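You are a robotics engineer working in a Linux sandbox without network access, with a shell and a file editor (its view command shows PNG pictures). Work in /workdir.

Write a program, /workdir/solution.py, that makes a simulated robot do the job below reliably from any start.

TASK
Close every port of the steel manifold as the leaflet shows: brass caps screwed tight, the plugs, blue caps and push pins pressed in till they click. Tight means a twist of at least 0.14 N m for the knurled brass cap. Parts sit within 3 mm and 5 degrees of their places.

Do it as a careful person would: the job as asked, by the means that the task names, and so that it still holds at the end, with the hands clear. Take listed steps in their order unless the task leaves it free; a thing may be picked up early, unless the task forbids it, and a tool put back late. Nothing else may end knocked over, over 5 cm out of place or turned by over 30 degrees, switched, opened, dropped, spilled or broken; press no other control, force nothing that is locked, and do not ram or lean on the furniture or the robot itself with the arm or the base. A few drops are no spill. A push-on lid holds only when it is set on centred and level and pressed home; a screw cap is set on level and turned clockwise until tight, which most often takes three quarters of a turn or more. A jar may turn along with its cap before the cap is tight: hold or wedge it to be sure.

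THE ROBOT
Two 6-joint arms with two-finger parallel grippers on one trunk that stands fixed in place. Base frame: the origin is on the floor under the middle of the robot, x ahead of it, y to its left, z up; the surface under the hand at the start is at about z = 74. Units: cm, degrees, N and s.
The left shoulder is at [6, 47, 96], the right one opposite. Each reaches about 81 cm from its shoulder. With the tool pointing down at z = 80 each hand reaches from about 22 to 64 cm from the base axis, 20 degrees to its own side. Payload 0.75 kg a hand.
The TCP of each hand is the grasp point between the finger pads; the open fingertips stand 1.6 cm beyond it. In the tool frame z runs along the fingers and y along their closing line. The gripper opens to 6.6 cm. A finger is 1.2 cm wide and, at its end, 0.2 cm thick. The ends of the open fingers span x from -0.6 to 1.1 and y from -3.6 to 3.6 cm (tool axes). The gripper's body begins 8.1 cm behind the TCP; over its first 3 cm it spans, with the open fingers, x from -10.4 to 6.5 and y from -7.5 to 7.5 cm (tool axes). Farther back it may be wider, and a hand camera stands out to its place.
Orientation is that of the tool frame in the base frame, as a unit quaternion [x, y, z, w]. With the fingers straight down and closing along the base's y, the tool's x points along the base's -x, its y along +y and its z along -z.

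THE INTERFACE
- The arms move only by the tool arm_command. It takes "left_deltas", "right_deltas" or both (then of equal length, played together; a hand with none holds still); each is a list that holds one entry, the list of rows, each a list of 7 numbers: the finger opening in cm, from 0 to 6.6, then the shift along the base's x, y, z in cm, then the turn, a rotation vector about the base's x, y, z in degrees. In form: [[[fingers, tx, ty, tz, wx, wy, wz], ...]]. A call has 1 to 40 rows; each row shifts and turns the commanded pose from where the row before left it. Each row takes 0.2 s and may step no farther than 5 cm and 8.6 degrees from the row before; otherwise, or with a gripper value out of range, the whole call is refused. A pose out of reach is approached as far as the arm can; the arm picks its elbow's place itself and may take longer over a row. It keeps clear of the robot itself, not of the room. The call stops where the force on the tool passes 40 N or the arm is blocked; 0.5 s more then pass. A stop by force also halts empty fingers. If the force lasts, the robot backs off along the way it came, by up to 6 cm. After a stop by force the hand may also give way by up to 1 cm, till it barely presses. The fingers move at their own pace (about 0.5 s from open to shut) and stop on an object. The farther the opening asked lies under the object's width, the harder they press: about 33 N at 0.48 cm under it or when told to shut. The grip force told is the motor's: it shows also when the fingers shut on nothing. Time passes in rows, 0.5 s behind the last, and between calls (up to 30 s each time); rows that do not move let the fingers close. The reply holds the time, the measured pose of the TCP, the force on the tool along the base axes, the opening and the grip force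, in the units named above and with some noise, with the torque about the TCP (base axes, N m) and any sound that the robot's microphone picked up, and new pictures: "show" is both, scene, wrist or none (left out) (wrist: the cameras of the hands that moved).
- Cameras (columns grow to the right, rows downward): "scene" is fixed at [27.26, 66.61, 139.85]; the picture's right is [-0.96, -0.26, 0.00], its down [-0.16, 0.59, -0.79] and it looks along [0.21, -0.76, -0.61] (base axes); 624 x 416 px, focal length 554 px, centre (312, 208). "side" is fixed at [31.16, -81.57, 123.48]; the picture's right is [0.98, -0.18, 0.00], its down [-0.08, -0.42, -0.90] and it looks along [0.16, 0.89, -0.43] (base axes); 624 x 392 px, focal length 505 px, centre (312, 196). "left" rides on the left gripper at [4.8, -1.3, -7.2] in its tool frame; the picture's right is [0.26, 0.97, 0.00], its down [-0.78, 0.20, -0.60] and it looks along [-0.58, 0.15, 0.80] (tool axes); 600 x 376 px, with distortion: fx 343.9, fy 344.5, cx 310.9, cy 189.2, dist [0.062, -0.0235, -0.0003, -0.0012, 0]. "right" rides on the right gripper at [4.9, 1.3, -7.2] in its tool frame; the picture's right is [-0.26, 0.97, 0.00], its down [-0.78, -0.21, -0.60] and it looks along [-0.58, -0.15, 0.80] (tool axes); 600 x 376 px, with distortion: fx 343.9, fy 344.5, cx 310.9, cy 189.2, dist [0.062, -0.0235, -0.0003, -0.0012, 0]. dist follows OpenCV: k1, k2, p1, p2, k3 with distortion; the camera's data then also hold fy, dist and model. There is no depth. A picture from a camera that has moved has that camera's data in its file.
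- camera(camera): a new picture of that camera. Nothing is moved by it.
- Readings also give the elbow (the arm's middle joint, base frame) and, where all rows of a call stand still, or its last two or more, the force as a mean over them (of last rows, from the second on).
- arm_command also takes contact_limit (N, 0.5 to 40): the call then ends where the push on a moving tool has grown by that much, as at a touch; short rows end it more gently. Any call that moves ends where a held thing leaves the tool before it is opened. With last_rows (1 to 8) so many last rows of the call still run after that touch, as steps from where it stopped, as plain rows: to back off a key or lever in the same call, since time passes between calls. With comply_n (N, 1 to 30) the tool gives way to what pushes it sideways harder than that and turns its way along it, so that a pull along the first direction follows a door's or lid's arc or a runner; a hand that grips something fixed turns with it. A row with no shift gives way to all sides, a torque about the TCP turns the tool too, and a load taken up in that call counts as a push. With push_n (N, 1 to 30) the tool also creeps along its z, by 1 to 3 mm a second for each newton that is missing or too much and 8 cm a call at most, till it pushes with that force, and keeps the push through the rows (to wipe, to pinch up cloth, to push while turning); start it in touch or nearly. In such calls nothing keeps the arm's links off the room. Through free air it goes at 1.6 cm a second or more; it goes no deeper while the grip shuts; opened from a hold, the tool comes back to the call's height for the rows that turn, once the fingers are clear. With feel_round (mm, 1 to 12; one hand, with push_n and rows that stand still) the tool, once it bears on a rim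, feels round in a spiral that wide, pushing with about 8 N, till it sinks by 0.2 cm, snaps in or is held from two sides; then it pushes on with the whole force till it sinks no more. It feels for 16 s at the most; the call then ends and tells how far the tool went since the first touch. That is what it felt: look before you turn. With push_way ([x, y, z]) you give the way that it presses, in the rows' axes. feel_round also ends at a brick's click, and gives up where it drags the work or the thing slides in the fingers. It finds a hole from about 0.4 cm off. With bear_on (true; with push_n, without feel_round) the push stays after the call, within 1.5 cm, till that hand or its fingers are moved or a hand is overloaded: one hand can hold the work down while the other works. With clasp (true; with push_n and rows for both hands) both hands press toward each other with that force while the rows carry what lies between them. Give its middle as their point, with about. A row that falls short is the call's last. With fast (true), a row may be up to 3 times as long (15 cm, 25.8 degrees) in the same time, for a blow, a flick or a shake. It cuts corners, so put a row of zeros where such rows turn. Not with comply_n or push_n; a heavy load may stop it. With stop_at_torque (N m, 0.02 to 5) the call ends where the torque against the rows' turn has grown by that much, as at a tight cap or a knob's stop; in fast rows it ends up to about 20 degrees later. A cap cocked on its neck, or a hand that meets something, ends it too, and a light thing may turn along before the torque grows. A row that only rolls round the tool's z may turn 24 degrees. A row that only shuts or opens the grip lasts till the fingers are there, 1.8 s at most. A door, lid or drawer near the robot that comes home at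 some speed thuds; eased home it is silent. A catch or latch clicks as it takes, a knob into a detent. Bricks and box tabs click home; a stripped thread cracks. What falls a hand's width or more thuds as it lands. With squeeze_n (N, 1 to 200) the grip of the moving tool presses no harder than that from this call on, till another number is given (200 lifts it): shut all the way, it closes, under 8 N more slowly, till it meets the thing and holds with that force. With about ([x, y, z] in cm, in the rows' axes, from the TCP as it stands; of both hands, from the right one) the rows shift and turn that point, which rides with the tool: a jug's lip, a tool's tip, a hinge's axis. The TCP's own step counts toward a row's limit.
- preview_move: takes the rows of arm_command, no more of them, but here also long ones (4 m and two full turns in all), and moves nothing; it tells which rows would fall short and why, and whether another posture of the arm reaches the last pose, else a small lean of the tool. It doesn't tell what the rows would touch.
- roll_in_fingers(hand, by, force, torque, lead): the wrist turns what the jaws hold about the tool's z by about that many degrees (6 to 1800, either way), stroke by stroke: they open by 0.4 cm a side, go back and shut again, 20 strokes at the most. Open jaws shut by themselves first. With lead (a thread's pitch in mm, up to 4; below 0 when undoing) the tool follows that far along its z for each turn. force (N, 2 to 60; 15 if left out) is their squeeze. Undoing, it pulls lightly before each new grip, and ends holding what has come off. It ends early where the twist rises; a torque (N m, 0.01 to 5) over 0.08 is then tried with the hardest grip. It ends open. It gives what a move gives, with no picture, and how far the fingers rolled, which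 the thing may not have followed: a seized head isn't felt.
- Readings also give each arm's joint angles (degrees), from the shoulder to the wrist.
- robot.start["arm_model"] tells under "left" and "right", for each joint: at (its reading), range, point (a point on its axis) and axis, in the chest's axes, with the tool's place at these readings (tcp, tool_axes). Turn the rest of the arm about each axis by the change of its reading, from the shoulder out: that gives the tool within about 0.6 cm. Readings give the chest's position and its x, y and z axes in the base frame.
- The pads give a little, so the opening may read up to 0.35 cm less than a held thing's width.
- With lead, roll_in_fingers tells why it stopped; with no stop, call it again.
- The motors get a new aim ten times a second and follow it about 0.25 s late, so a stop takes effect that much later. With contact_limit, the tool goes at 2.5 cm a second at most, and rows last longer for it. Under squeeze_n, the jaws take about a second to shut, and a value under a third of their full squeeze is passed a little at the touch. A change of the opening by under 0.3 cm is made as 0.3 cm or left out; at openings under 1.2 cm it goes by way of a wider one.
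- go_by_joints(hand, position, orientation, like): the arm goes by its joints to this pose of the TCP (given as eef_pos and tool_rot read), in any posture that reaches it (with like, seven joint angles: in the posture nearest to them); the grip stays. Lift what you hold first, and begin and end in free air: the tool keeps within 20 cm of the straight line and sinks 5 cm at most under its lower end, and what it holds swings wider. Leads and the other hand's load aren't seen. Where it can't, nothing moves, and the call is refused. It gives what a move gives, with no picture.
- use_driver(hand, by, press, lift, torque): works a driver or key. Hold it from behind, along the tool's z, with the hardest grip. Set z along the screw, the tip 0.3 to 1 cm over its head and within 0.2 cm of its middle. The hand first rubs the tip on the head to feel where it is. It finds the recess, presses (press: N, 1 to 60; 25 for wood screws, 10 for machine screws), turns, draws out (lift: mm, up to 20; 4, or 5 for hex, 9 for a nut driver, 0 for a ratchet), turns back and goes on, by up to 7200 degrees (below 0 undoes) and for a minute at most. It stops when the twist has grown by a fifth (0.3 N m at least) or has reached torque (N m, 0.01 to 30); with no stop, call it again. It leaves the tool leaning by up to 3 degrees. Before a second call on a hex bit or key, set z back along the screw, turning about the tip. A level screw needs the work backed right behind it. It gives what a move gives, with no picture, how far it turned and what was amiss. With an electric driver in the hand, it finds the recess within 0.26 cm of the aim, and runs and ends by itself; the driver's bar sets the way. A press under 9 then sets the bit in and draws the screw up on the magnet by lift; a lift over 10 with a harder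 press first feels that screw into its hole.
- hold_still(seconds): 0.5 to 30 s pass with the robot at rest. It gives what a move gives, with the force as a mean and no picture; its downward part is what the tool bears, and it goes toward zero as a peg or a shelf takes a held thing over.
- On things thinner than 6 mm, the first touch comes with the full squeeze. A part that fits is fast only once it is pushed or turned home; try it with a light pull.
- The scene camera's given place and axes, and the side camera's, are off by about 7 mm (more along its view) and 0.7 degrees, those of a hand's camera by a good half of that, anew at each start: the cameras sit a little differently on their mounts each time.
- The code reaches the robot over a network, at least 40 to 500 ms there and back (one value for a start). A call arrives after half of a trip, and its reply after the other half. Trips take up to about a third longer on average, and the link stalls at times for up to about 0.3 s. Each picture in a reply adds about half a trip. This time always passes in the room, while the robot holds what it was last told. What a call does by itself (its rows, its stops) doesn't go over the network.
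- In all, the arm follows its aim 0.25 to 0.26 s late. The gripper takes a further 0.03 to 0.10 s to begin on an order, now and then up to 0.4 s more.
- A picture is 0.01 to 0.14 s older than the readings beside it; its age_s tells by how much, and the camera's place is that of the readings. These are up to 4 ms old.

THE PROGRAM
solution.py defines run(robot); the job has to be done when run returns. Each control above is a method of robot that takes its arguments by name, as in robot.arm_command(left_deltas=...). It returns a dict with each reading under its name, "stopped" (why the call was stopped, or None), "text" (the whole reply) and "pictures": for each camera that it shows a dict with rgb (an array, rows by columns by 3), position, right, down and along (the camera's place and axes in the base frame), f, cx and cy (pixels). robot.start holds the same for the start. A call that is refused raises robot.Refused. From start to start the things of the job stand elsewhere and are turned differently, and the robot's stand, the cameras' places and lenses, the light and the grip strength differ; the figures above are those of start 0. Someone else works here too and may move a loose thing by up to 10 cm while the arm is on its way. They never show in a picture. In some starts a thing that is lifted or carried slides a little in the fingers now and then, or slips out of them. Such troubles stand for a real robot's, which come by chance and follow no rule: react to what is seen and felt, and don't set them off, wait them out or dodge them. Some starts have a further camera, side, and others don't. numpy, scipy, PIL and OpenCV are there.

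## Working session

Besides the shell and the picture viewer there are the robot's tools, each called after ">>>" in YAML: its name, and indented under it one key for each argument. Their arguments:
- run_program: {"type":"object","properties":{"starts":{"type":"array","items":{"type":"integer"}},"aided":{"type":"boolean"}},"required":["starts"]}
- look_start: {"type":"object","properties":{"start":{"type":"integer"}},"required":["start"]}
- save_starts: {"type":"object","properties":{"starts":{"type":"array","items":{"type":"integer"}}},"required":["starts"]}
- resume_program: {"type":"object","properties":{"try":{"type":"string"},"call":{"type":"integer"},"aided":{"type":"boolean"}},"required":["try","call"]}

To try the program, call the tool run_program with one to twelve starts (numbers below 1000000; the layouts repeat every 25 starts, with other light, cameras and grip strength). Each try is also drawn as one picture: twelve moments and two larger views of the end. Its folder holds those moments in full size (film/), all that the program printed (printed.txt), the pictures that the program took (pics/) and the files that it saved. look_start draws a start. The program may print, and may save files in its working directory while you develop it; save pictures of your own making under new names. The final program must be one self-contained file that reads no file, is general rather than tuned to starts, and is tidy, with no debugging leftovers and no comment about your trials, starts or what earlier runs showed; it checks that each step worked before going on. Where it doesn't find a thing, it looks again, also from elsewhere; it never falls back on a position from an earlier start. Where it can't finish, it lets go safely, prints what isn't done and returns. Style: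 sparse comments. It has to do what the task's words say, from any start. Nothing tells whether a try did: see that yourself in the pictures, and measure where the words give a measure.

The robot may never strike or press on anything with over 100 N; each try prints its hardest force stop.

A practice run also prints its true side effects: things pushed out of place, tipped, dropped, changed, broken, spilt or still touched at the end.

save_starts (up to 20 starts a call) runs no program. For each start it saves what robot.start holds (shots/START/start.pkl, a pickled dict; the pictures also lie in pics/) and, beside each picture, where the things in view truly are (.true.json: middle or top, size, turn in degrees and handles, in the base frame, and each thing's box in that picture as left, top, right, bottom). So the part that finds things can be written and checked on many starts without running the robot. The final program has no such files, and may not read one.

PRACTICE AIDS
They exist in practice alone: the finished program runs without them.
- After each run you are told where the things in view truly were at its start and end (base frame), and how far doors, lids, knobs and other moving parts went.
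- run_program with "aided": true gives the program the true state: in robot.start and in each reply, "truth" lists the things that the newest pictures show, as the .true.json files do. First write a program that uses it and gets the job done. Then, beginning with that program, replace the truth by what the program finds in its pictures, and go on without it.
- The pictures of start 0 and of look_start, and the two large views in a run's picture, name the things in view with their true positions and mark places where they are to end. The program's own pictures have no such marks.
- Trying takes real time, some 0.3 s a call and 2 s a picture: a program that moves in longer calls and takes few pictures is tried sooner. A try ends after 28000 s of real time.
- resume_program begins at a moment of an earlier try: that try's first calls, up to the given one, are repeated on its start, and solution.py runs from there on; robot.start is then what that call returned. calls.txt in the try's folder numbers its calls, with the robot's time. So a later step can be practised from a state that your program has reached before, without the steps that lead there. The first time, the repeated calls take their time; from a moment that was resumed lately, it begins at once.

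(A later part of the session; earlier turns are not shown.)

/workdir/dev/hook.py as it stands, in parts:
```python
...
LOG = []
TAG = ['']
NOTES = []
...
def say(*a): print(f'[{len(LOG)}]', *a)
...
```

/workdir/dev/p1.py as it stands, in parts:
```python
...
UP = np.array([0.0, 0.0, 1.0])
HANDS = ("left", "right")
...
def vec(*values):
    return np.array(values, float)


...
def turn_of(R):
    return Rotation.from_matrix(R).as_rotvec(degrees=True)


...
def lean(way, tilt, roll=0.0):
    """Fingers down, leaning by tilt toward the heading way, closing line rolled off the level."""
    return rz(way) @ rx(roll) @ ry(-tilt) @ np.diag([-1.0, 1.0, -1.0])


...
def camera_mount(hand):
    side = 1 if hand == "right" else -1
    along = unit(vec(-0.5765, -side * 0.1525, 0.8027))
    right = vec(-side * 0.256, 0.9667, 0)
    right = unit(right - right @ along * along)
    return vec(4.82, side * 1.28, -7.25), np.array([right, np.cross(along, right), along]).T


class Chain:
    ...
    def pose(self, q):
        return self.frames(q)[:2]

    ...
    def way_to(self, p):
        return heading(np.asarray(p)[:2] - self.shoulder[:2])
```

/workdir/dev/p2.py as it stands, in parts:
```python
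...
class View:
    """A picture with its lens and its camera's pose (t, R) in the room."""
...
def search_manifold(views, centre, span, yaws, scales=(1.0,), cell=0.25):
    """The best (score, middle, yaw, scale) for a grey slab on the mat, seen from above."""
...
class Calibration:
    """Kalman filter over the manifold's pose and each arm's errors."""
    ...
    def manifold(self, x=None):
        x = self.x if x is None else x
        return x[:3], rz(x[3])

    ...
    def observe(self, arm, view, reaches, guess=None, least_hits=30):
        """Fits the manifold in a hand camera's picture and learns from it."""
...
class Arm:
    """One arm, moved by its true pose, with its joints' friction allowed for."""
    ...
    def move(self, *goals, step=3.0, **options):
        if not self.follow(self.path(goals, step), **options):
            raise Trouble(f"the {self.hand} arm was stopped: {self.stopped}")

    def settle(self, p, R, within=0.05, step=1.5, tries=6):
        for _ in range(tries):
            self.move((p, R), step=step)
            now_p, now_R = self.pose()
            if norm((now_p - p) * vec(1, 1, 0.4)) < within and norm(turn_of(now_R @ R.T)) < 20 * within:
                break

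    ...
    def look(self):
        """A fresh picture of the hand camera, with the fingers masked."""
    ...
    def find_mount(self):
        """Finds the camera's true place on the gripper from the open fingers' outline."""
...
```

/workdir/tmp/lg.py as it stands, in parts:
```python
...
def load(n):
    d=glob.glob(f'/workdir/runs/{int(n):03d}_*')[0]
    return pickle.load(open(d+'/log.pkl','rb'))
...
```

```bash
cd /workdir; ls; ls dev tmp runs; cat dev/p1.py
```

```text
dev
pics
runs
shots
solution.py
start0
tmp
dev:
base.py
cam.py
e1.py
e2.py
hook.py
k2_.py
k_.py
kin.py
kin2.py
p1.py
p2.py
t1.py

runs:
003_start0
004_start0
005_start0

tmp:
a.png
b.png
ba.pkl
ba.py
c.py
f.py
fg.py
fg2.py
j.py
k.py
k2.py
lg.py
m.py
o.py
st.py
"""Closes every port of the steel manifold, in the order of its leaflet.

Units are cm, degrees and N. The hand cameras are tied to the fingers by the fingers' outline
and to the room by the manifold's edges; a Kalman filter learns from these how far each arm
truly is from its readings.
"""
import cv2
import numpy as np
from scipy.spatial.transform import Rotation

UP = np.array([0.0, 0.0, 1.0])
HANDS = ("left", "right")


class Trouble(Exception):
    """A step did not work."""


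# ---------------------------------------------------------------- geometry

def vec(*values):
    return np.array(values, float)


def norm(v):
    return float(np.linalg.norm(v))


def unit(v):
    return v / np.maximum(np.linalg.norm(v, axis=-1, keepdims=True), 1e-9)


def wrap(angle, period=360.0):
    return (angle + period / 2) % period - period / 2


def turn(v):
    return cv2.Rodrigues(np.radians(np.asarray(v, float)))[0]


def turn_of(R):
    return Rotation.from_matrix(R).as_rotvec(degrees=True)


def rx(a):
    return turn((a, 0, 0))


def ry(a):
    return turn((0, a, 0))


def rz(a):
    return turn((0, 0, a))


def heading(v):
    return float(np.degrees(np.arctan2(v[1], v[0])))


def lean(way, tilt, roll=0.0):
    """Fingers down, leaning by tilt toward the heading way, closing line rolled off the level."""
    return rz(way) @ rx(roll) @ ry(-tilt) @ np.diag([-1.0, 1.0, -1.0])


def slope(f, x, step=1e-3):
    base = f(x)
    return base, np.stack([(f(x + step * e) - base) / step for e in np.eye(len(x))], -1)


def segment(a, b, count, ends=(0.0, 1.0)):
    a, b = np.asarray(a, float), np.asarray(b, float)
    s = ends[0] + (ends[1] - ends[0]) * (np.arange(count) + 0.5) / count
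    return a + s[:, None] * (b - a), np.tile(unit(b - a), (count, 1))


def circle(centre, radius, count):
    a = np.arange(count) * 2 * np.pi / count
    return (np.asarray(centre, float) + radius * np.c_[np.cos(a), np.sin(a), 0 * a],
            np.c_[-np.sin(a), np.cos(a), 0 * a])


def edge_set(pieces):
    """Joins (points, tangents, sign) pieces; the sign tells which side is brighter, 0 either."""
    return (np.concatenate([p[0] for p in pieces]), np.concatenate([p[1] for p in pieces]),
            np.concatenate([np.full(len(p[0]), p[2]) for p in pieces]))


def corners(xs, ys, zs):
    return np.array([(x, y, z) for x in xs for y in ys for z in zs], float)


def drum(centre, radius, height):
    ring = circle(centre, radius, 12)[0]
    return np.r_[ring, ring + height * UP]


# ---------------------------------------------------------------- the things

# The manifold's frame: origin in the middle of its top, x toward the leaflet.
HALF_DEPTH, HALF_LENGTH, THICKNESS = 6.25, 12.0, 4.5
PLATE = vec(3.0, 0.0, 0.39)


def manifold_edges():
    pieces = []

    def outline(points, sign):
        for a, b in zip(points, points[1:] + points[:1]):
            pieces.append((*segment(a, b, int(norm(np.subtract(a, b)) / 0.4)), sign))

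    def level(x, depth, length, z):
        return [(x - depth, -length, z), (x + depth, -length, z), (x + depth, length, z), (x - depth, length, z)]

    outline(level(0, 6.254, 12.0, 0), 1)
    outline(level(PLATE[0], 1.993, 3.09, PLATE[2]), 0)
    outline([(-6.27, 7.515, -3.11), (-6.27, -7.515, -3.11), (-6.27, -7.515, -1.495), (-6.27, 7.515, -1.495)], 1)
    for y in (-3.6, 0.0, 3.6):
        pieces.append((*circle((-3.2, y, 0), 0.816, 20), 0))
    for side in (-1, 1):
        pieces.append((*circle((3.005, side * 9.805, 0), 1.26, 28), 0))
        pieces.append((*circle((2.98, side * 2.2, PLATE[2]), 0.398, 12), -1))
    return edge_set(pieces)


MANIFOLD_EDGES = manifold_edges()


# ---------------------------------------------------------------- the gripper

def finger_edges(width):
    pieces = []
    for side in (-1, 1):
        def at(x, out, z):
            return x, side * (width / 2 + out), z
        pieces += [(*segment(at(1.511, 1.817, -2), at(0.797, 0.338, 1.5), 24, (0, 0.95)), -side),
                   (*segment(at(0.75, -0.005, 1.754), at(-0.218, -0.005, 1.74), 8, (0.12, 0.85)), -side),
                   (*segment(at(-0.218, -0.005, 1.74), at(-1.93, 0.47, -3), 30, (0.03, 1)), -side)]
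    return edge_set(pieces)


def finger_hulls(width):
    hulls = []
    for side in (-1, 1):
        def block(xs, outs, z):
            return corners(xs, [side * (width / 2 + out) for out in outs], [z])
        root = block((-2.0, 1.8), (0.35, 2.35), -3.2)
        hulls += [np.r_[block((-0.22, 0.75), (0, 0.24), 1.75), root],
                  np.r_[root, block((-2.5, 2.9), (0.2, 3.0), -3.7), block((-2.5, 3.0), (0.2, 3.4), -6.0)]]
    return hulls


def camera_mount(hand):
    side = 1 if hand == "right" else -1
    along = unit(vec(-0.5765, -side * 0.1525, 0.8027))
    right = vec(-side * 0.256, 0.9667, 0)
    right = unit(right - right @ along * along)
    return vec(4.82, side * 1.28, -7.25), np.array([right, np.cross(along, right), along]).T


class Chain:
    """An arm's kinematics. Joints: swivel, shoulder, elbow, forearm roll, wrist pitch, tool roll."""

    CRANK = 11.23
    FLANGE = np.array([[0.0, 0, 1], [0, 1, 0], [-1, 0, 0]])

    def __init__(self, model, chest):
        points = np.array(model["point"], float)
        self.shoulder = points[1] + np.round(chest, 1)
        self.upper, self.fore = norm(points[3] - points[1]), norm(points[5] - points[3])
        self.hand = norm(model["tcp"] - points[5])

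    def frames(self, q):
        swivel = rz(q[0])
        elbow = self.shoulder + self.upper * (swivel @ ry(q[1] + self.CRANK - 90))[:, 0]
        fore = swivel @ ry(q[1] + q[2] - 90)
        wrist = elbow + self.fore * fore[:, 0]
        hand = fore @ rx(q[3]) @ ry(q[4])
        axes = np.array([UP, swivel[:, 1], swivel[:, 1], fore[:, 0], hand[:, 1], hand[:, 0]])
        pivots = np.array([self.shoulder, self.shoulder, elbow, wrist, wrist, wrist])
        return wrist + self.hand * hand[:, 0], hand @ rx(q[5]) @ self.FLANGE, axes, pivots

    def pose(self, q):
        return self.frames(q)[:2]

    def levers(self, q):
        """Each joint's torque (N m) for a newton along each axis at the TCP."""
        p, _, axes, pivots = self.frames(q)
        return np.cross(axes, p - pivots) / 100

    def wrist_distance(self, p, R):
        return norm(p - self.hand * R[:, 2] - self.shoulder)

    def joints(self, p, R):
        w = p - self.hand * R[:, 2] - self.shoulder
        a, b = self.upper, self.fore
        d = min(norm(w), a + b - 1e-6)
        rise = np.degrees(np.arctan2(w[2], norm(w[:2])) + np.arccos((a * a + d * d - b * b) / (2 * a * d)))
        bend = np.degrees(np.arccos((d * d - a * a - b * b) / (2 * a * b)))
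        fore = rz(heading(w)) @ ry(bend - rise)
        z = fore.T @ R[:, 2]
        twist, pitch = np.degrees(np.arctan2(z[1], -z[2])), np.degrees(np.arccos(np.clip(z[0], -1, 1)))
        y = (fore @ rx(twist) @ ry(pitch)).T @ R[:, 1]
        return vec(heading(w), 90 - rise - self.CRANK, bend + self.CRANK, twist, pitch,
                   np.degrees(np.arctan2(y[2], y[1])))

    def way_to(self, p):
        return heading(np.asarray(p)[:2] - self.shoulder[:2])
```

```bash
cd /workdir; cat dev/p2.py; cat dev/hook.py; cat tmp/lg.py; cat tmp/m.py
```

```text
# ---------------------------------------------------------------- pictures

def sample(image, uv):
    uv = np.asarray(uv, np.float32)
    flat = uv.reshape(-1, uv.shape[-2], 2)
    out = cv2.remap(image, flat[..., 0], flat[..., 1], cv2.INTER_LINEAR, borderMode=cv2.BORDER_REPLICATE)
    return out.reshape(uv.shape[:-1] + image.shape[2:])


class View:
    """A picture with its lens and its camera's pose (t, R) in the room."""

    def __init__(self, picture):
        self.rgb = np.asarray(picture["rgb"], np.float32)
        self.grey = cv2.cvtColor(self.rgb, cv2.COLOR_RGB2GRAY)
        self.size = vec(*self.grey.shape[::-1])
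        self.focal = vec(picture["f"], picture.get("fy", picture["f"]))
        self.centre = vec(picture["cx"], picture["cy"])
        self.dist = np.array(picture.get("dist", np.zeros(5)), float)
        self.t = np.array(picture["position"], float)
        self.R = np.array([picture["right"], picture["down"], picture["along"]], float).T
        self.hidden = np.zeros(self.grey.shape, np.uint8)

    def pixels(self, c):
        depth = np.maximum(c[..., 2], 0.05)
        x, y = c[..., 0] / depth, c[..., 1] / depth
        k1, k2, p1, p2, k3 = self.dist
        r = np.minimum(x * x + y * y, 2.0)
        gain = 1 + r * (k1 + r * (k2 + r * k3))
        xx, yy, xy = np.minimum(x * x, 2), np.minimum(y * y, 2), np.clip(x * y, -1, 1)
        return np.stack([x * gain + 2 * p1 * xy + p2 * (r + 2 * xx),
                         y * gain + p1 * (r + 2 * yy) + 2 * p2 * xy], -1) * self.focal + self.centre

    def local(self, points):
        return (np.asarray(points, float) - self.t) @ self.R

    def project(self, points):
        return self.pixels(self.local(points))

    def on_level(self, uv, z):
        ideal = (np.asarray(uv, float).reshape(-1, 1, 2) - self.centre) / self.focal
        ideal = cv2.undistortPoints(ideal, np.eye(3), self.dist).reshape(-1, 2)
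        rays = np.c_[ideal, np.ones(len(ideal))] @ self.R.T
        return self.t + rays * ((z - self.t[2]) / np.minimum(rays[:, 2], -1e-3))[:, None]

    def shows(self, uv, border=3):
        inside = np.all((uv >= border) & (uv <= self.size - 1 - border), -1)
        at = np.clip(np.rint(uv), 0, self.size - 1).astype(int)
        return inside & (self.hidden[at[..., 1], at[..., 0]] == 0)

    def silhouette(self, hulls, grow=0):
        """The mask of convex bodies given by their corners in the camera's frame."""
        mask = np.zeros(self.grey.shape, np.uint8)
        for hull in hulls:
            if hull[:, 2].max() > 0.5:
                uv = np.clip(self.pixels(hull), -8000, 8000) * 8
                cv2.fillConvexPoly(mask, cv2.convexHull(np.rint(uv).astype(np.int32)), 1, cv2.LINE_8, 3)
        return cv2.dilate(mask, np.ones((2 * grow + 1,) * 2, np.uint8)) if grow else mask


def normals(view, points, tangents):
    uv = view.pixels(points)
    along = unit(view.pixels(points + 0.01 * tangents) - uv)
    return uv, along, np.c_[along[:, 1], -along[:, 0]]


def find_edges(view, image, points, tangents, sign, reach, least):
    """Looks across each model edge for the nearest strong step in the image."""
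    uv, along, across = normals(view, points, tangents)
    s = np.arange(-reach - 1, reach + 1.01, 0.5)
    line = uv[:, None] + s[None, :, None] * across[:, None]
    profile = sum(sample(image, line + k * along[:, None]) for k in (-1, 0, 1)) / 3
    step = profile[:, 2:] - profile[:, :-2]
    step = np.where(sign[:, None] == 0, np.abs(step), step * sign[:, None])
    s, rows = s[1:-1], np.arange(len(uv))
    k = np.argmax((step * np.exp(-0.5 * (s / reach) ** 2))[:, 1:-1], 1) + 1
    a, b, c = step[rows, k - 1], step[rows, k], step[rows, k + 1]
    shift = s[k] + 0.5 * np.clip(0.5 * (a - c) / np.minimum(a - 2 * b + c, -1e-6), -1, 1)
    visible = view.shows(uv) & (points[:, 2] > 1.5)
    return visible, visible & (b > least) & (b >= a) & (b >= c), uv + across * shift[:, None], across


class Fit:
    """Fits an outline to a picture.

    outline(x) gives the edges in the thing's frame, place(x) that frame's (t, R) in the camera's.
    x has a prior of zero with the given covariance.
    """

    NOISE = 0.7

    def __init__(self, view, image, outline, place, covariance, reaches, start=None, least=5.0):
        prior = np.linalg.inv(covariance)
        x = np.zeros(len(prior)) if start is None else np.array(start, float)
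        self.covariance, self.hits, self.share = covariance, 0, 0.0
        for reach in reaches:
            points, tangents, sign = outline(x)
            if not len(points):
                break
            t, R = place(x)
            visible, found, uv, across = find_edges(view, image, t + points @ R.T, tangents @ R.T, sign, reach, least)

            def misses(y):
                t, R = place(y)
                return np.sum((view.pixels(t + points[found] @ R.T) - uv[found]) * across[found], 1)

            scale = max(0.6, reach / 4)
            miss, J = slope(misses, x)
            move = np.zeros(len(x))
            for k in range(8):
                weight = 1 / (1 + ((miss + J @ move) / (scale * (3 if k < 2 else 1))) ** 2) / self.NOISE ** 2
                information = prior + J.T @ (J * weight[:, None])
                move = -np.linalg.solve(information, prior @ x + J.T @ (weight * miss))
            x = x + move
            self.covariance = np.linalg.inv(information)
            self.hits = int(np.sum(np.abs(misses(x)) < 1.0))
            self.share = self.hits / max(int(visible.sum()), 1)
        self.x = x


def greenness(rgb):
    return 3 * (rgb[..., 1] - (rgb[..., 0] + rgb[..., 2]) / 2) / (rgb.sum(-1) + 30)


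def steel_map(view):
    """+1 for bare bright grey, -1 for the green mat, else 0."""
    rgb = cv2.GaussianBlur(view.rgb, (0, 0), 1.0)
    green, bright = greenness(rgb), rgb.max(-1)
    greenish = (green > 0.1) & (rgb[..., 1] >= bright)
    if greenish.mean() < 0.01:
        return np.zeros_like(green)
    mat = greenish & (green > 0.45 * np.median(green[greenish]))
    steel = ~mat & (bright > 0.8 * np.median(bright[mat])) & (rgb.min(-1) > 0.72 * bright)
    return steel.astype(np.float32) - mat


def search_manifold(views, centre, span, yaws, scales=(1.0,), cell=0.25):
    """The best (score, middle, yaw, scale) for a grey slab on the mat, seen from above."""
    axis = np.arange(-span - 16, span + 16, cell)
    grid = centre + np.stack(np.meshgrid(axis, axis, [0.0], indexing="ij"), -1)[:, :, 0]
    plan = np.zeros(grid.shape[:2], np.float32)
    for view in views:
        uv = view.project(grid)
        plan += sample(steel_map(view), uv) * (view.shows(uv, 0) & (view.local(grid)[..., 2] > 1)) / len(views)
    near = np.arange(-16, 16.01, cell)
    patch = np.stack(np.meshgrid(near, near, [0.0], indexing="ij"), -1)[:, :, 0]
    best = (-np.inf,)
    for yaw in yaws:
        for scale in scales:
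            local = np.abs(patch @ rz(yaw)) / scale
            out = np.maximum(local[..., 0] - HALF_DEPTH, local[..., 1] - HALF_LENGTH)
            inner, rim, ring = out < 0, (out < 0) & (out > -1.2), (out >= 0) & (out < 1.2)
            mould = 0.2 * inner / inner.sum() + 0.35 * rim / rim.sum() - 0.45 * ring / ring.sum()
            score = cv2.matchTemplate(plan, mould.astype(np.float32), cv2.TM_CCORR)
            i, j = np.unravel_index(np.argmax(score), score.shape)
            if score[i, j] > best[0]:
                best = (float(score[i, j]), grid[i + len(near) // 2, j + len(near) // 2], float(yaw), scale)
    return best


# ---------------------------------------------------------------- calibration

class Calibration:
    """Kalman filter over the manifold's pose and each arm's errors."""

    # Per arm: joint offsets, sag, base shift and turn, tool shift and turn, what is left over.
    SPREAD = np.r_[[1.0, 1.0, 1.0, 2.5, 2.0, 2.5], [0.4] * 3, [0.25] * 3, [0.3] * 3, [0.12] * 3, [0.3] * 3,
                   [0.03] * 3, [0.08] * 3]
    LEFT_OVER = slice(21, 27)

    def __init__(self):
        size = len(self.SPREAD)
        self.part = {hand: slice(4 + k * size, 4 + (k + 1) * size) for k, hand in enumerate(HANDS)}
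        self.x = np.zeros(4 + 2 * size)
        self.P = np.diag(np.r_[3.0, 3.0, 0.3, 5.0, self.SPREAD, self.SPREAD] ** 2)

    def manifold(self, x=None):
        x = self.x if x is None else x
        return x[:3], rz(x[3])

    def tool(self, arm, q, x=None):
        """Where the tool truly is at the joint readings q."""
        e = (self.x if x is None else x)[self.part[arm.hand]]
        load = arm.chain.levers(q)[:, 2]
        p, R = arm.chain.pose(q + e[:6] + vec(0, e[6] / 0.6, e[7] / 0.35, 0, e[8] / 0.2, 0) * load)
        base = turn(e[12:15])
        p, R = arm.chain.shoulder + base @ (p - arm.chain.shoulder) + e[9:12], base @ R
        return p + R @ e[15:18] + e[21:24], turn(e[24:27]) @ R @ turn(e[18:21])

    def seen_from(self, arm, x):
        """The manifold's pose in the hand camera's frame."""
        (p, R), (t, M) = self.tool(arm, arm.q, x), self.manifold(x)
        camera = R @ arm.mount[1]
        return camera.T @ (t - p - R @ arm.mount[0]), camera.T @ M

    def forget(self, hand, distance):
        keep = np.exp(-distance / 12.0)
        rows = np.arange(len(self.x))[self.part[hand]][self.LEFT_OVER]
        self.x[rows] *= keep
        self.P[rows] *= keep
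        self.P[:, rows] *= keep
        self.P[rows, rows] += (1 - keep ** 2) * self.SPREAD[self.LEFT_OVER] ** 2

    def loosen_manifold(self, shift):
        self.P[[0, 1, 3], [0, 1, 3]] += vec(shift, shift, 4 * shift) ** 2

    def observe(self, arm, view, reaches, guess=None, least_hits=30):
        """Fits the manifold in a hand camera's picture and learns from it."""
        t0, R0 = self.seen_from(arm, self.x)

        def place(z):
            return t0 + R0 @ z[:3], R0 @ turn(z[3:])

        def expected(x):
            t, R = self.seen_from(arm, x)
            return np.r_[R0.T @ (t - t0), turn_of(R0.T @ R)]

        H = slope(expected, self.x)[1]
        S = H @ self.P @ H.T
        fit = Fit(view, view.grey, lambda z: MANIFOLD_EDGES, place, S, reaches, guess)
        if fit.hits < least_hits or fit.share < 0.5:
            return False
        gain = self.P @ H.T @ np.linalg.inv(S)
        for _ in range(3):
            self.x = self.x + gain @ (fit.x - expected(self.x))
        self.P = self.P - gain @ (S - fit.covariance) @ gain.T
        self.P = (self.P + self.P.T) / 2
        return True


# ---------------------------------------------------------------- an arm

class Arm:
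    """One arm, moved by its true pose, with its joints' friction allowed for."""

    SLACK = vec(0.24, 0.78, 0.40, 0.10, 0.18, 0.30)
    STIFFNESS = vec(1.8, 2.95, 3.9, 0.6, 0.8, 0.35)

    def __init__(self, robot, hand, calibration):
        self.robot, self.hand, self.calibration = robot, hand, calibration
        self.chain = Chain(robot.start["arm_model"][hand], robot.start["chest position"])
        self.mount = camera_mount(hand)
        self.opening = 6.6
        self.sounds = []
        self.q = None
        self.read(robot.start)
        self.aim = self.q - self.sag(self.q)

    def read(self, reply):
        name = self.hand + "_"
        R = Rotation.from_quat(reply[name + "tool_rot"]).as_matrix()
        p = np.array(reply[name + "eef_pos"], float)
        if self.q is not None:
            before = self.chain.pose(self.q)
            self.calibration.forget(self.hand, norm(p - before[0]) + 0.2 * norm(turn_of(R @ before[1].T)) + 0.1)
        self.q = self.chain.joints(p, R)
        self.width = reply[name + "grip_width"]
        self.force = np.array(reply.get(name + "mean force", reply[name + "wrist_force"]), float)
        self.torque = np.array(reply[name + "torque"], float)
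        self.stopped = reply.get("stopped")
        self.sounds += [line for line in reply["text"].lower().splitlines() if "sound" in line or "heard" in line]
        self.reply = reply

    def sag(self, q):
        return -vec(0, 1.85, 1.9, 0, 1.3, 0) * self.chain.levers(q)[:, 2]

    def pose(self):
        return self.calibration.tool(self, self.q)

    def joints_for(self, p, R):
        read_p, read_R = np.array(p, float), R
        for _ in range(4):
            q = self.chain.joints(read_p, read_R)
            (own_p, own_R), (true_p, true_R) = self.chain.pose(q), self.calibration.tool(self, q)
            read_p, read_R = own_p + p - true_p, R @ true_R.T @ own_R
        return self.chain.joints(read_p, read_R)

    def send(self, aims, still=1, **options):
        """Runs the joint aims as rows."""
        rows, (p, R) = [], self.chain.pose(self.aim)
        for aim in aims:
            next_p, next_R = self.chain.pose(aim)
            shift, twist = next_p - p, turn_of(next_R @ R.T)
            count = int(max(norm(shift) / 4.8, norm(twist) / 8.3)) + 1
            rows += [[self.opening, *(shift / count), *(twist / count)]] * count
            p, R, self.aim = next_p, next_R, np.array(aim)
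        rows += [[self.opening] + [0.0] * 6] * still
        rows = [[float(value) for value in row] for row in rows]
        while rows:
            now, rows = rows[:40], rows[40:]
            self.read(self.robot.arm_command(**{self.hand + "_deltas": [now]}, **options))
            if self.stopped:
                self.aim = self.q - self.sag(self.q)
                return False
        return True

    def follow(self, poses, load=None, still=1, **options):
        """Goes through true poses; load is the force that the tool is to put on what it touches."""
        start = q = self.q
        play = np.clip(self.aim + self.sag(q) - q, -self.SLACK, self.SLACK)
        aims, run = [], np.zeros(6)
        for p, R in poses:
            next_q = self.joints_for(p, R)
            step, q = next_q - q, next_q
            play = np.clip(play + 6 * step, -self.SLACK, self.SLACK)
            run = np.where(run * step > 0, run + step, step)
            push = 0 if load is None else self.chain.levers(q) @ load / self.STIFFNESS
            aims.append(q - self.sag(q) + play + push)
        done = self.send(aims, still, **options)
        if done and load is None:
            rest = self.q - self.sag(self.q)
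            dragged = (np.abs(run) > 0.3) & (np.abs(self.q - start) > 0.3)
            self.aim = np.where(dragged, rest + self.SLACK * np.sign(run),
                                np.clip(self.aim, rest - self.SLACK, rest + self.SLACK))
        return done

    def path(self, goals, step=3.0):
        poses, (p, R) = [], self.pose()
        for next_p, next_R in goals:
            twist = turn_of(next_R @ R.T)
            count = int(max(norm(next_p - p) / step, norm(twist) / (2.3 * step))) + 1
            poses += [(p + (next_p - p) * k / count, turn(twist * k / count) @ R) for k in range(1, count + 1)]
            p, R = next_p, next_R
        return poses

    def move(self, *goals, step=3.0, **options):
        if not self.follow(self.path(goals, step), **options):
            raise Trouble(f"the {self.hand} arm was stopped: {self.stopped}")

    def settle(self, p, R, within=0.05, step=1.5, tries=6):
        for _ in range(tries):
            self.move((p, R), step=step)
            now_p, now_R = self.pose()
            if norm((now_p - p) * vec(1, 1, 0.4)) < within and norm(turn_of(now_R @ R.T)) < 20 * within:
                break

    def grip(self, opening, **options):
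        self.opening = opening
        self.send([], still=3, **options)

    def look(self):
        """A fresh picture of the hand camera, with the fingers masked."""
        self.send([], still=1, show="wrist")
        view = View(self.reply["pictures"][self.hand])
        t, R = self.mount
        view.fingers = [(hull - t) @ R for hull in finger_hulls(self.width)]
        view.hidden = view.silhouette(view.fingers, 4)
        self.locate(view)
        return view

    def locate(self, view):
        p, R = self.pose()
        view.t, view.R = p + R @ self.mount[0], R @ self.mount[1]

    def find_mount(self):
        """Finds the camera's true place on the gripper from the open fingers' outline."""
        view = self.look()
        view.hidden[:] = 0
        t0, R0 = camera_mount(self.hand)
        edges = points, tangents, sign = finger_edges(self.width)
        across = normals(view, (points - t0) @ R0, tangents @ R0)[2] * sign[:, None]
        axis = np.arange(-1.0, 1.01, 0.09)
        shifts = np.stack(np.meshgrid(axis, axis, 1.4 * axis), -1).reshape(-1, 3)
        uv = view.pixels((points[None] - t0 - shifts[:, None]) @ R0)
        image = cv2.GaussianBlur(np.log(view.rgb[..., 1] + 20), (0, 0), 1.5)
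        contrast = sample(image, uv + 3 * across) - sample(image, uv - 3 * across)
        start = np.r_[shifts[np.argmax(np.clip(contrast, -0.5, 0.5).sum(1))], 0, 0, 0]

        def place(x):
            R = R0 @ turn(x[3:])
            return -R.T @ (t0 + x[:3]), R.T

        fit = Fit(view, np.ascontiguousarray(view.rgb[..., 1]), lambda x: edges, place,
                  np.diag(vec(0.3, 0.3, 0.45, 0.3, 0.3, 0.3) ** 2), (8, 5, 3, 2, 2), start)
        if fit.share > 0.7:
            self.mount = t0 + fit.x[:3], R0 @ turn(fit.x[3:])
        return fit.share > 0.7




# ---- dev only
import pickle, traceback, time
np.set_printoptions(precision=2, suppress=True, linewidth=200)
LOG = []
TAG = ['']
NOTES = []
class Spy:
    def __init__(s, robot):
        s._r = robot; s.start = robot.start; s.Refused = robot.Refused
    def __getattr__(s, name):
        def call(**kw):
            r = getattr(s._r, name)(**kw)
            k = dict(r)
            if k.get('pictures'):
                k['pictures'] = {c: dict(p, rgb=cv2.imencode('.png', p['rgb'])[1]) for c, p in k['pictures'].items()}
            LOG.append((name, TAG[0], kw, k, None)); return r
        return call
def say(*a): print(f'[{len(LOG)}]', *a)
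def run(robot):
    t0 = time.process_time()
    try: main(Spy(robot))
    except Exception: traceback.print_exc(file=__import__('sys').stdout)
    finally:
        pickle.dump((dict(robot.start), LOG, NOTES), open('log.pkl', 'wb'))
        print('cpu', round(time.process_time() - t0))
import pickle,cv2,numpy as np,sys,glob
def load(n):
    d=glob.glob(f'/workdir/runs/{int(n):03d}_*')[0]
    return pickle.load(open(d+'/log.pkl','rb'))
def sheet(ims,cols,out,scale=1):
    h=max(i.shape[0] for i in ims);w=max(i.shape[1] for i in ims)
    rows=(len(ims)+cols-1)//cols
    S=np.zeros((rows*h,cols*w,3),np.uint8)
    for k,i in enumerate(ims):
        S[k//cols*h:k//cols*h+i.shape[0],k%cols*w:k%cols*w+i.shape[1]]=i
    if scale!=1:S=cv2.resize(S,None,fx=scale,fy=scale,interpolation=cv2.INTER_AREA if scale<1 else cv2.INTER_CUBIC)
    cv2.imwrite(out,S)
def pic(L,i,cam=None,rot=True):
    P=L[i-1][3]['pictures']; cam=cam or [c for c in P if c in('left','right')][0]
    im=np.ascontiguousarray(P[cam]['rgb'][:,:,::-1])
    if rot and cam in('left','right'): im=np.ascontiguousarray(im[::-1,::-1])
    cv2.putText(im,f'{i} {L[i-1][1]}',(4,16),0,.55,(0,0,255),2); return im
if __name__=='__main__':
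    st,L=load(sys.argv[1])
    ims=[]
    for a in sys.argv[4:]:
        i,*c=a.split(':'); ims.append(pic(L,int(i),*c))
    sheet(ims,int(sys.argv[2]),'/workdir/tmp/a.png',float(sys.argv[3]))
import cv2,numpy as np,sys
def sheet(files,cols,out,scale=1):
    ims=[cv2.imread(f) for f in files]
    h=max(i.shape[0] for i in ims);w=max(i.shape[1] for i in ims)
    rows=(len(ims)+cols-1)//cols
    S=np.zeros((rows*h,cols*w,3),np.uint8)
    for k,i in enumerate(ims):
        S[k//cols*h:k//cols*h+i.shape[0],k%cols*w:k%cols*w+i.shape[1]]=i
    if scale!=1:S=cv2.resize(S,None,fx=scale,fy=scale,interpolation=cv2.INTER_AREA if scale<1 else cv2.INTER_CUBIC)
    cv2.imwrite(out,S)
if __name__=='__main__':
    sheet(sys.argv[4:],int(sys.argv[2]),sys.argv[1],float(sys.argv[3]))
```

View /workdir/start0/pics/000_scene.png

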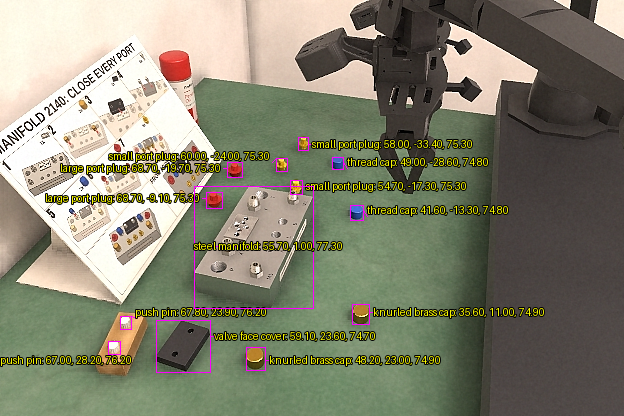

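View /workdir/start0/pics/000_side.png

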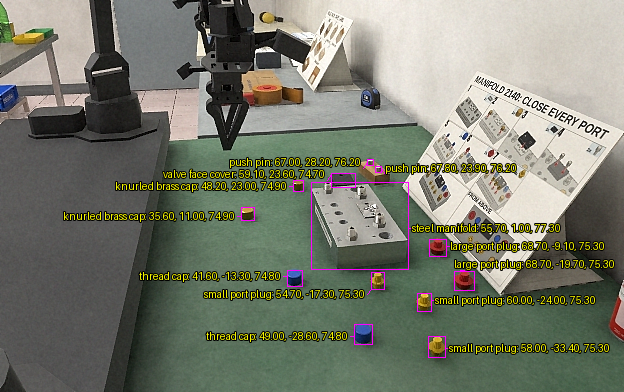

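```bash
cd /workdir; cat tmp/st.py; cat dev/t1.py; ls shots/0 shots/0/*; python3 - <<'E'
import json,glob
f=glob.glob('/workdir/shots/0/**/*scene*.true.json',recursive=True)
print(f); d=json.load(open(f[0])); print(json.dumps(d)[:3000])
E
```

```text
import json,glob,pickle,numpy as np
for s in range(40):
    th={}
    for f in glob.glob(f'shots/{s}/pics/*.true.json'):
        for t in json.load(open(f))['things']:
            th[(t['name'],tuple(t['centre']))]=t
    st=pickle.load(open(f'shots/{s}/start.pkl','rb'))
    print(s,list(st.get('pictures',{}).keys()) or [k for k in st if k in('scene','side','left','right')],st['left_eef_pos'],st['right_eef_pos'],st['chest position'])
    ab={'valve face cover':'cov','large port plug':'R','small port plug':'Y','thread cap':'B','knurled brass cap':'K','push pin':'P','steel manifold':'M'}
    print('    ',' '.join(f"{ab.get(k[0],k[0])}({t['centre'][0]:.0f},{t['centre'][1]:.0f}"+(f",{t['centre'][2]},{t['yaw']},{t['size']})" if ab.get(k[0]) in('M',) else f",{t['yaw']:.0f})" if ab.get(k[0]) in('cov',) else ')') for k,t in sorted(th.items())))
import sys,pickle,time
exec(open('/workdir/dev/p1.py').read());exec(open('/workdir/dev/p2.py').read())
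for k in range(40):
    s=pickle.load(open(f'/workdir/shots/{k}/start.pkl','rb'));P=s.get('pictures',s);t=time.time()
    out=[]
    for names in(('scene','side','left','right'),('scene','left','right')):
        V=[View(P[c]) for c in names]
        r=search_manifold(V,vec(52,0,78.5),25,range(-45,46,5),cell=.5);out+=[round(r[0],2),r[1][:2],r[2]]
    print(k,*out,round(time.time()-t,2))
shots/0/start.pkl

shots/0:
pics
start.pkl

shots/0/pics:
000_left.json
000_left.png
000_left.true.json
000_right.json
000_right.png
000_right.true.json
000_scene.json
000_scene.png
000_scene.true.json
000_side.json
000_side.png
000_side.true.json
['/workdir/shots/0/pics/000_scene.true.json']
{"time_s": 0.0, "things": [{"name": "valve face cover", "centre": [59.1, 23.6, 74.7], "size": [6.9, 4.7, 1.4], "yaw": -94.0, "tilt": 0, "foot_top_z": [74.0, 75.4], "box": [156, 320, 210, 372]}, {"name": "large port plug", "centre": [68.7, -9.1, 75.3], "size": [3.1, 3.1, 2.6], "yaw": -77.0, "tilt": 0, "foot_top_z": [74.0, 76.5], "box": [206, 192, 222, 208]}, {"name": "large port plug", "centre": [68.7, -19.7, 75.3], "size": [3.1, 3.1, 2.6], "yaw": -106.0, "tilt": 0, "foot_top_z": [74.0, 76.5], "box": [227, 162, 242, 177]}, {"name": "small port plug", "centre": [54.7, -17.3, 75.3], "size": [2.2, 2.2, 2.6], "yaw": -106.0, "tilt": 0, "foot_top_z": [74.0, 76.6], "box": [290, 180, 302, 194]}, {"name": "small port plug", "centre": [60.0, -24.0, 75.3], "size": [2.2, 2.2, 2.6], "yaw": -63.0, "tilt": 0, "foot_top_z": [74.0, 76.6], "box": [276, 158, 287, 171]}, {"name": "small port plug", "centre": [58.0, -33.4, 75.3], "size": [2.2, 2.2, 2.6], "yaw": -85.0, "tilt": 0, "foot_top_z": [74.0, 76.6], "box": [298, 137, 308, 150]}, {"name": "thread cap", "centre": [41.6, -13.3, 74.8], "size": [2.4, 2.4, 1.7], "yaw": -110.0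, "tilt": 0, "foot_top_z": [74.0, 75.7], "box": [350, 205, 363, 220]}, {"name": "thread cap", "centre": [49.0, -28.6, 74.8], "size": [2.4, 2.4, 1.7], "yaw": -75.0, "tilt": 0, "foot_top_z": [74.0, 75.7], "box": [332, 157, 343, 169]}, {"name": "knurled brass cap", "centre": [35.6, 11.0, 74.9], "size": [2.5, 2.5, 1.8], "yaw": -79.0, "tilt": 0, "foot_top_z": [74.0, 75.8], "box": [352, 304, 369, 324]}, {"name": "knurled brass cap", "centre": [48.2, 23.0, 74.9], "size": [2.5, 2.5, 1.8], "yaw": -63.0, "tilt": 0, "foot_top_z": [74.0, 75.8], "box": [246, 347, 265, 370]}, {"name": "push pin", "centre": [67.0, 28.2, 76.2], "size": [1.4, 1.4, 3.0], "yaw": -80.0, "tilt": 0, "foot_top_z": [74.7, 77.7], "box": [108, 341, 120, 354]}, {"name": "push pin", "centre": [67.8, 23.9, 76.2], "size": [1.4, 1.4, 3.0], "yaw": -80.0, "tilt": 0, "foot_top_z": [74.7, 77.7], "box": [120, 316, 131, 329]}, {"name": "steel manifold", "centre": [55.7, 1.0, 77.3], "size": [24.0, 12.5, 6.7], "yaw": -90.0, "tilt": 0, "foot_top_z": [74.0, 80.7], "box": [194, 186, 313, 308]}]}
```

```bash
cd /workdir; cat > tmp/lg.py <<'E'
import pickle,cv2,numpy as np,sys,glob
def rundir(n):
    return sorted(glob.glob(f'/workdir/runs/{int(n):03d}_*'))[0]
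def load(n):
    st,L,N=pickle.load(open(rundir(n)+'/log.pkl','rb'))
    return st,L,N
def picture(L,i,cam=None):
    P=L[i-1][3]['pictures']; cam=cam or [c for c in P if c in('left','right')][0]
    p=dict(P[cam]); p['rgb']=cv2.imdecode(p['rgb'],1); p['cam']=cam
    return p
def sheet(ims,cols,out,scale=1):
    h=max(i.shape[0] for i in ims);w=max(i.shape[1] for i in ims)
    rows=(len(ims)+cols-1)//cols
    S=np.zeros((rows*h,cols*w,3),np.uint8)
    for k,i in enumerate(ims):
        S[k//cols*h:k//cols*h+i.shape[0],k%cols*w:k%cols*w+i.shape[1]]=i
    if scale!=1:S=cv2.resize(S,None,fx=scale,fy=scale,interpolation=cv2.INTER_AREA if scale<1 else cv2.INTER_CUBIC)
    cv2.imwrite(out,S)
def pic(L,i,cam=None,rot=True):
    p=picture(L,i,cam)
    im=np.ascontiguousarray(p['rgb'][:,:,::-1])
    if rot and p['cam'] in('left','right'): im=np.ascontiguousarray(im[::-1,::-1])
    cv2.putText(im,f'{i} {L[i-1][1]}',(4,16),0,.55,(0,0,255),2); return im
def withpics(L,a=1,b=10**9):
    return [i+1 for i,l in enumerate(L) if l[3].get('pictures') and a<=i+1<=b]
if __name__=='__main__':
    st,L,N=load(sys.argv[1])
    ims=[]
    for a in sys.argv[4:]:
        if '-' in a:
            lo,hi=map(int,a.split('-')); ims+=[pic(L,i,list(L[i-1][3]['pictures'])[0]) for i in withpics(L,lo,hi)]
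        else:
            i,*c=a.split(':'); ims.append(pic(L,int(i),*c))
    sheet(ims,int(sys.argv[2]),'/workdir/tmp/a.png',float(sys.argv[3]))
E
cat > dev/e3.py <<'E'

def survey_manifold(robot, arms, cal):
    views = [View(p) for p in robot.start["pictures"].values()]
    score, middle, yaw, _ = search_manifold(views, vec(50, 0, 78.5), 17, range(-30, 31, 5), cell=0.5)
    say('coarse', score, middle, yaw)
    cal.x[:4] = np.r_[middle, yaw]
    for hand, side in (("left", 1), ("right", -1)):
        arm = arms[hand]
        home = arm.pose()
        for k, (off, tilt, dw) in enumerate((((-12, 8, 15), 0, 0), ((-8, 4, 13), 15, 0), ((-6, 2, 10), 15, 20), ((-3, 3, 6), 25, 0), ((-2, 10, 8), 35, -10), ((3, -2, 7), 45, 0))):
            t, M = cal.manifold()
            p = t + M @ (vec(*off) * vec(1, side, 1))
            R = lean(arm.chain.way_to(p) + side * dw, tilt)
            arm.move((p, R))
            TAG[0] = f'cal{k}'
            if k == 0:
                say('mount', arm.find_mount(), arm.mount[0] - camera_mount(hand)[0], turn_of(camera_mount(hand)[1].T @ arm.mount[1]))
            view = arm.look()
            guess = None
            if k == 0:
                score, middle, yaw, scale = search_manifold([view], t, 8, cal.x[3] + np.arange(-12, 13, 2), (0.9, 0.95, 1, 1.05, 1.1))
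                say('fine', score, middle, yaw, scale)
                middle = view.t + (middle - view.t) / scale
                guess = np.r_[M.T @ (middle - t), 0, 0, yaw - cal.x[3]]
            before = arm.pose()[0] - cal.x[:3]
            ok = cal.observe(arm, view, (14, 10, 6, 4, 3, 2), guess)
            say(hand, k, ok, 'manifold', cal.x[:4], 'jump', arm.pose()[0] - cal.x[:3] - before, 'miss', arm.pose()[0] - p)
        say(cal.x[cal.part[hand]])
        p = vec(38, side * 25, 96)
        arm.move((arm.pose()[0] + 6 * UP, arm.pose()[1]), (p, lean(arm.chain.way_to(p), 0)))


def main(robot):
    cal = Calibration()
    arms = {hand: Arm(robot, hand, cal) for hand in HANDS}
    survey_manifold(robot, arms, cal)
    t, M = cal.manifold()
    shift = t - vec(55.7, 1, 78.5)
    for hand, name, place, tilt in (("left", "brass", (48.2, 23, 74), 15), ("left", "cover", (59.1, 23.6, 74), 30), ("left", "pin", (67.8, 23.9, 76), 35),
                                    ("right", "blue", (49, -28.6, 74), 20), ("right", "yellow", (58, -33.4, 74), 20), ("right", "red", (68.7, -19.7, 74), 45)):
        arm = arms[hand]
        TAG[0] = name
        spot = t + M @ (vec(*place) - vec(55.7, 1, 78.5))
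        R = lean(arm.chain.way_to(spot), tilt)
        arm.move((spot + 14 * UP, R))
        for up, back, tl in ((5, 3, tilt), (2, 3, tilt), (1.6 if name != 'cover' else 3.5, 0.5, tilt), (4, 3, tilt + 20)):
            R = lean(arm.chain.way_to(spot), tl)
            p = spot + (up + 1) * UP - back * R[:, 2]
            arm.settle(p, R)
            view = arm.look()
            say(name, arm.pose()[0] - p, turn_of(arm.pose()[1] @ R.T))
            NOTES.append((name, len(LOG), view.t, view.R, spot, arm.pose(), arm.width, arm.mount))
        arm.move((spot + 14 * UP, R))
        if name == 'pin':
            p = vec(38, 25, 96)
            arm.move((p, lean(arm.chain.way_to(p), 0)))
E
cat > dev/mk <<'E'
#!/bin/bash
cd /workdir/dev; cat "$@" hook.py > ../solution.py
E
chmod +x dev/mk; dev/mk p1.py p2.py e3.py
```

```text
(no output)
```

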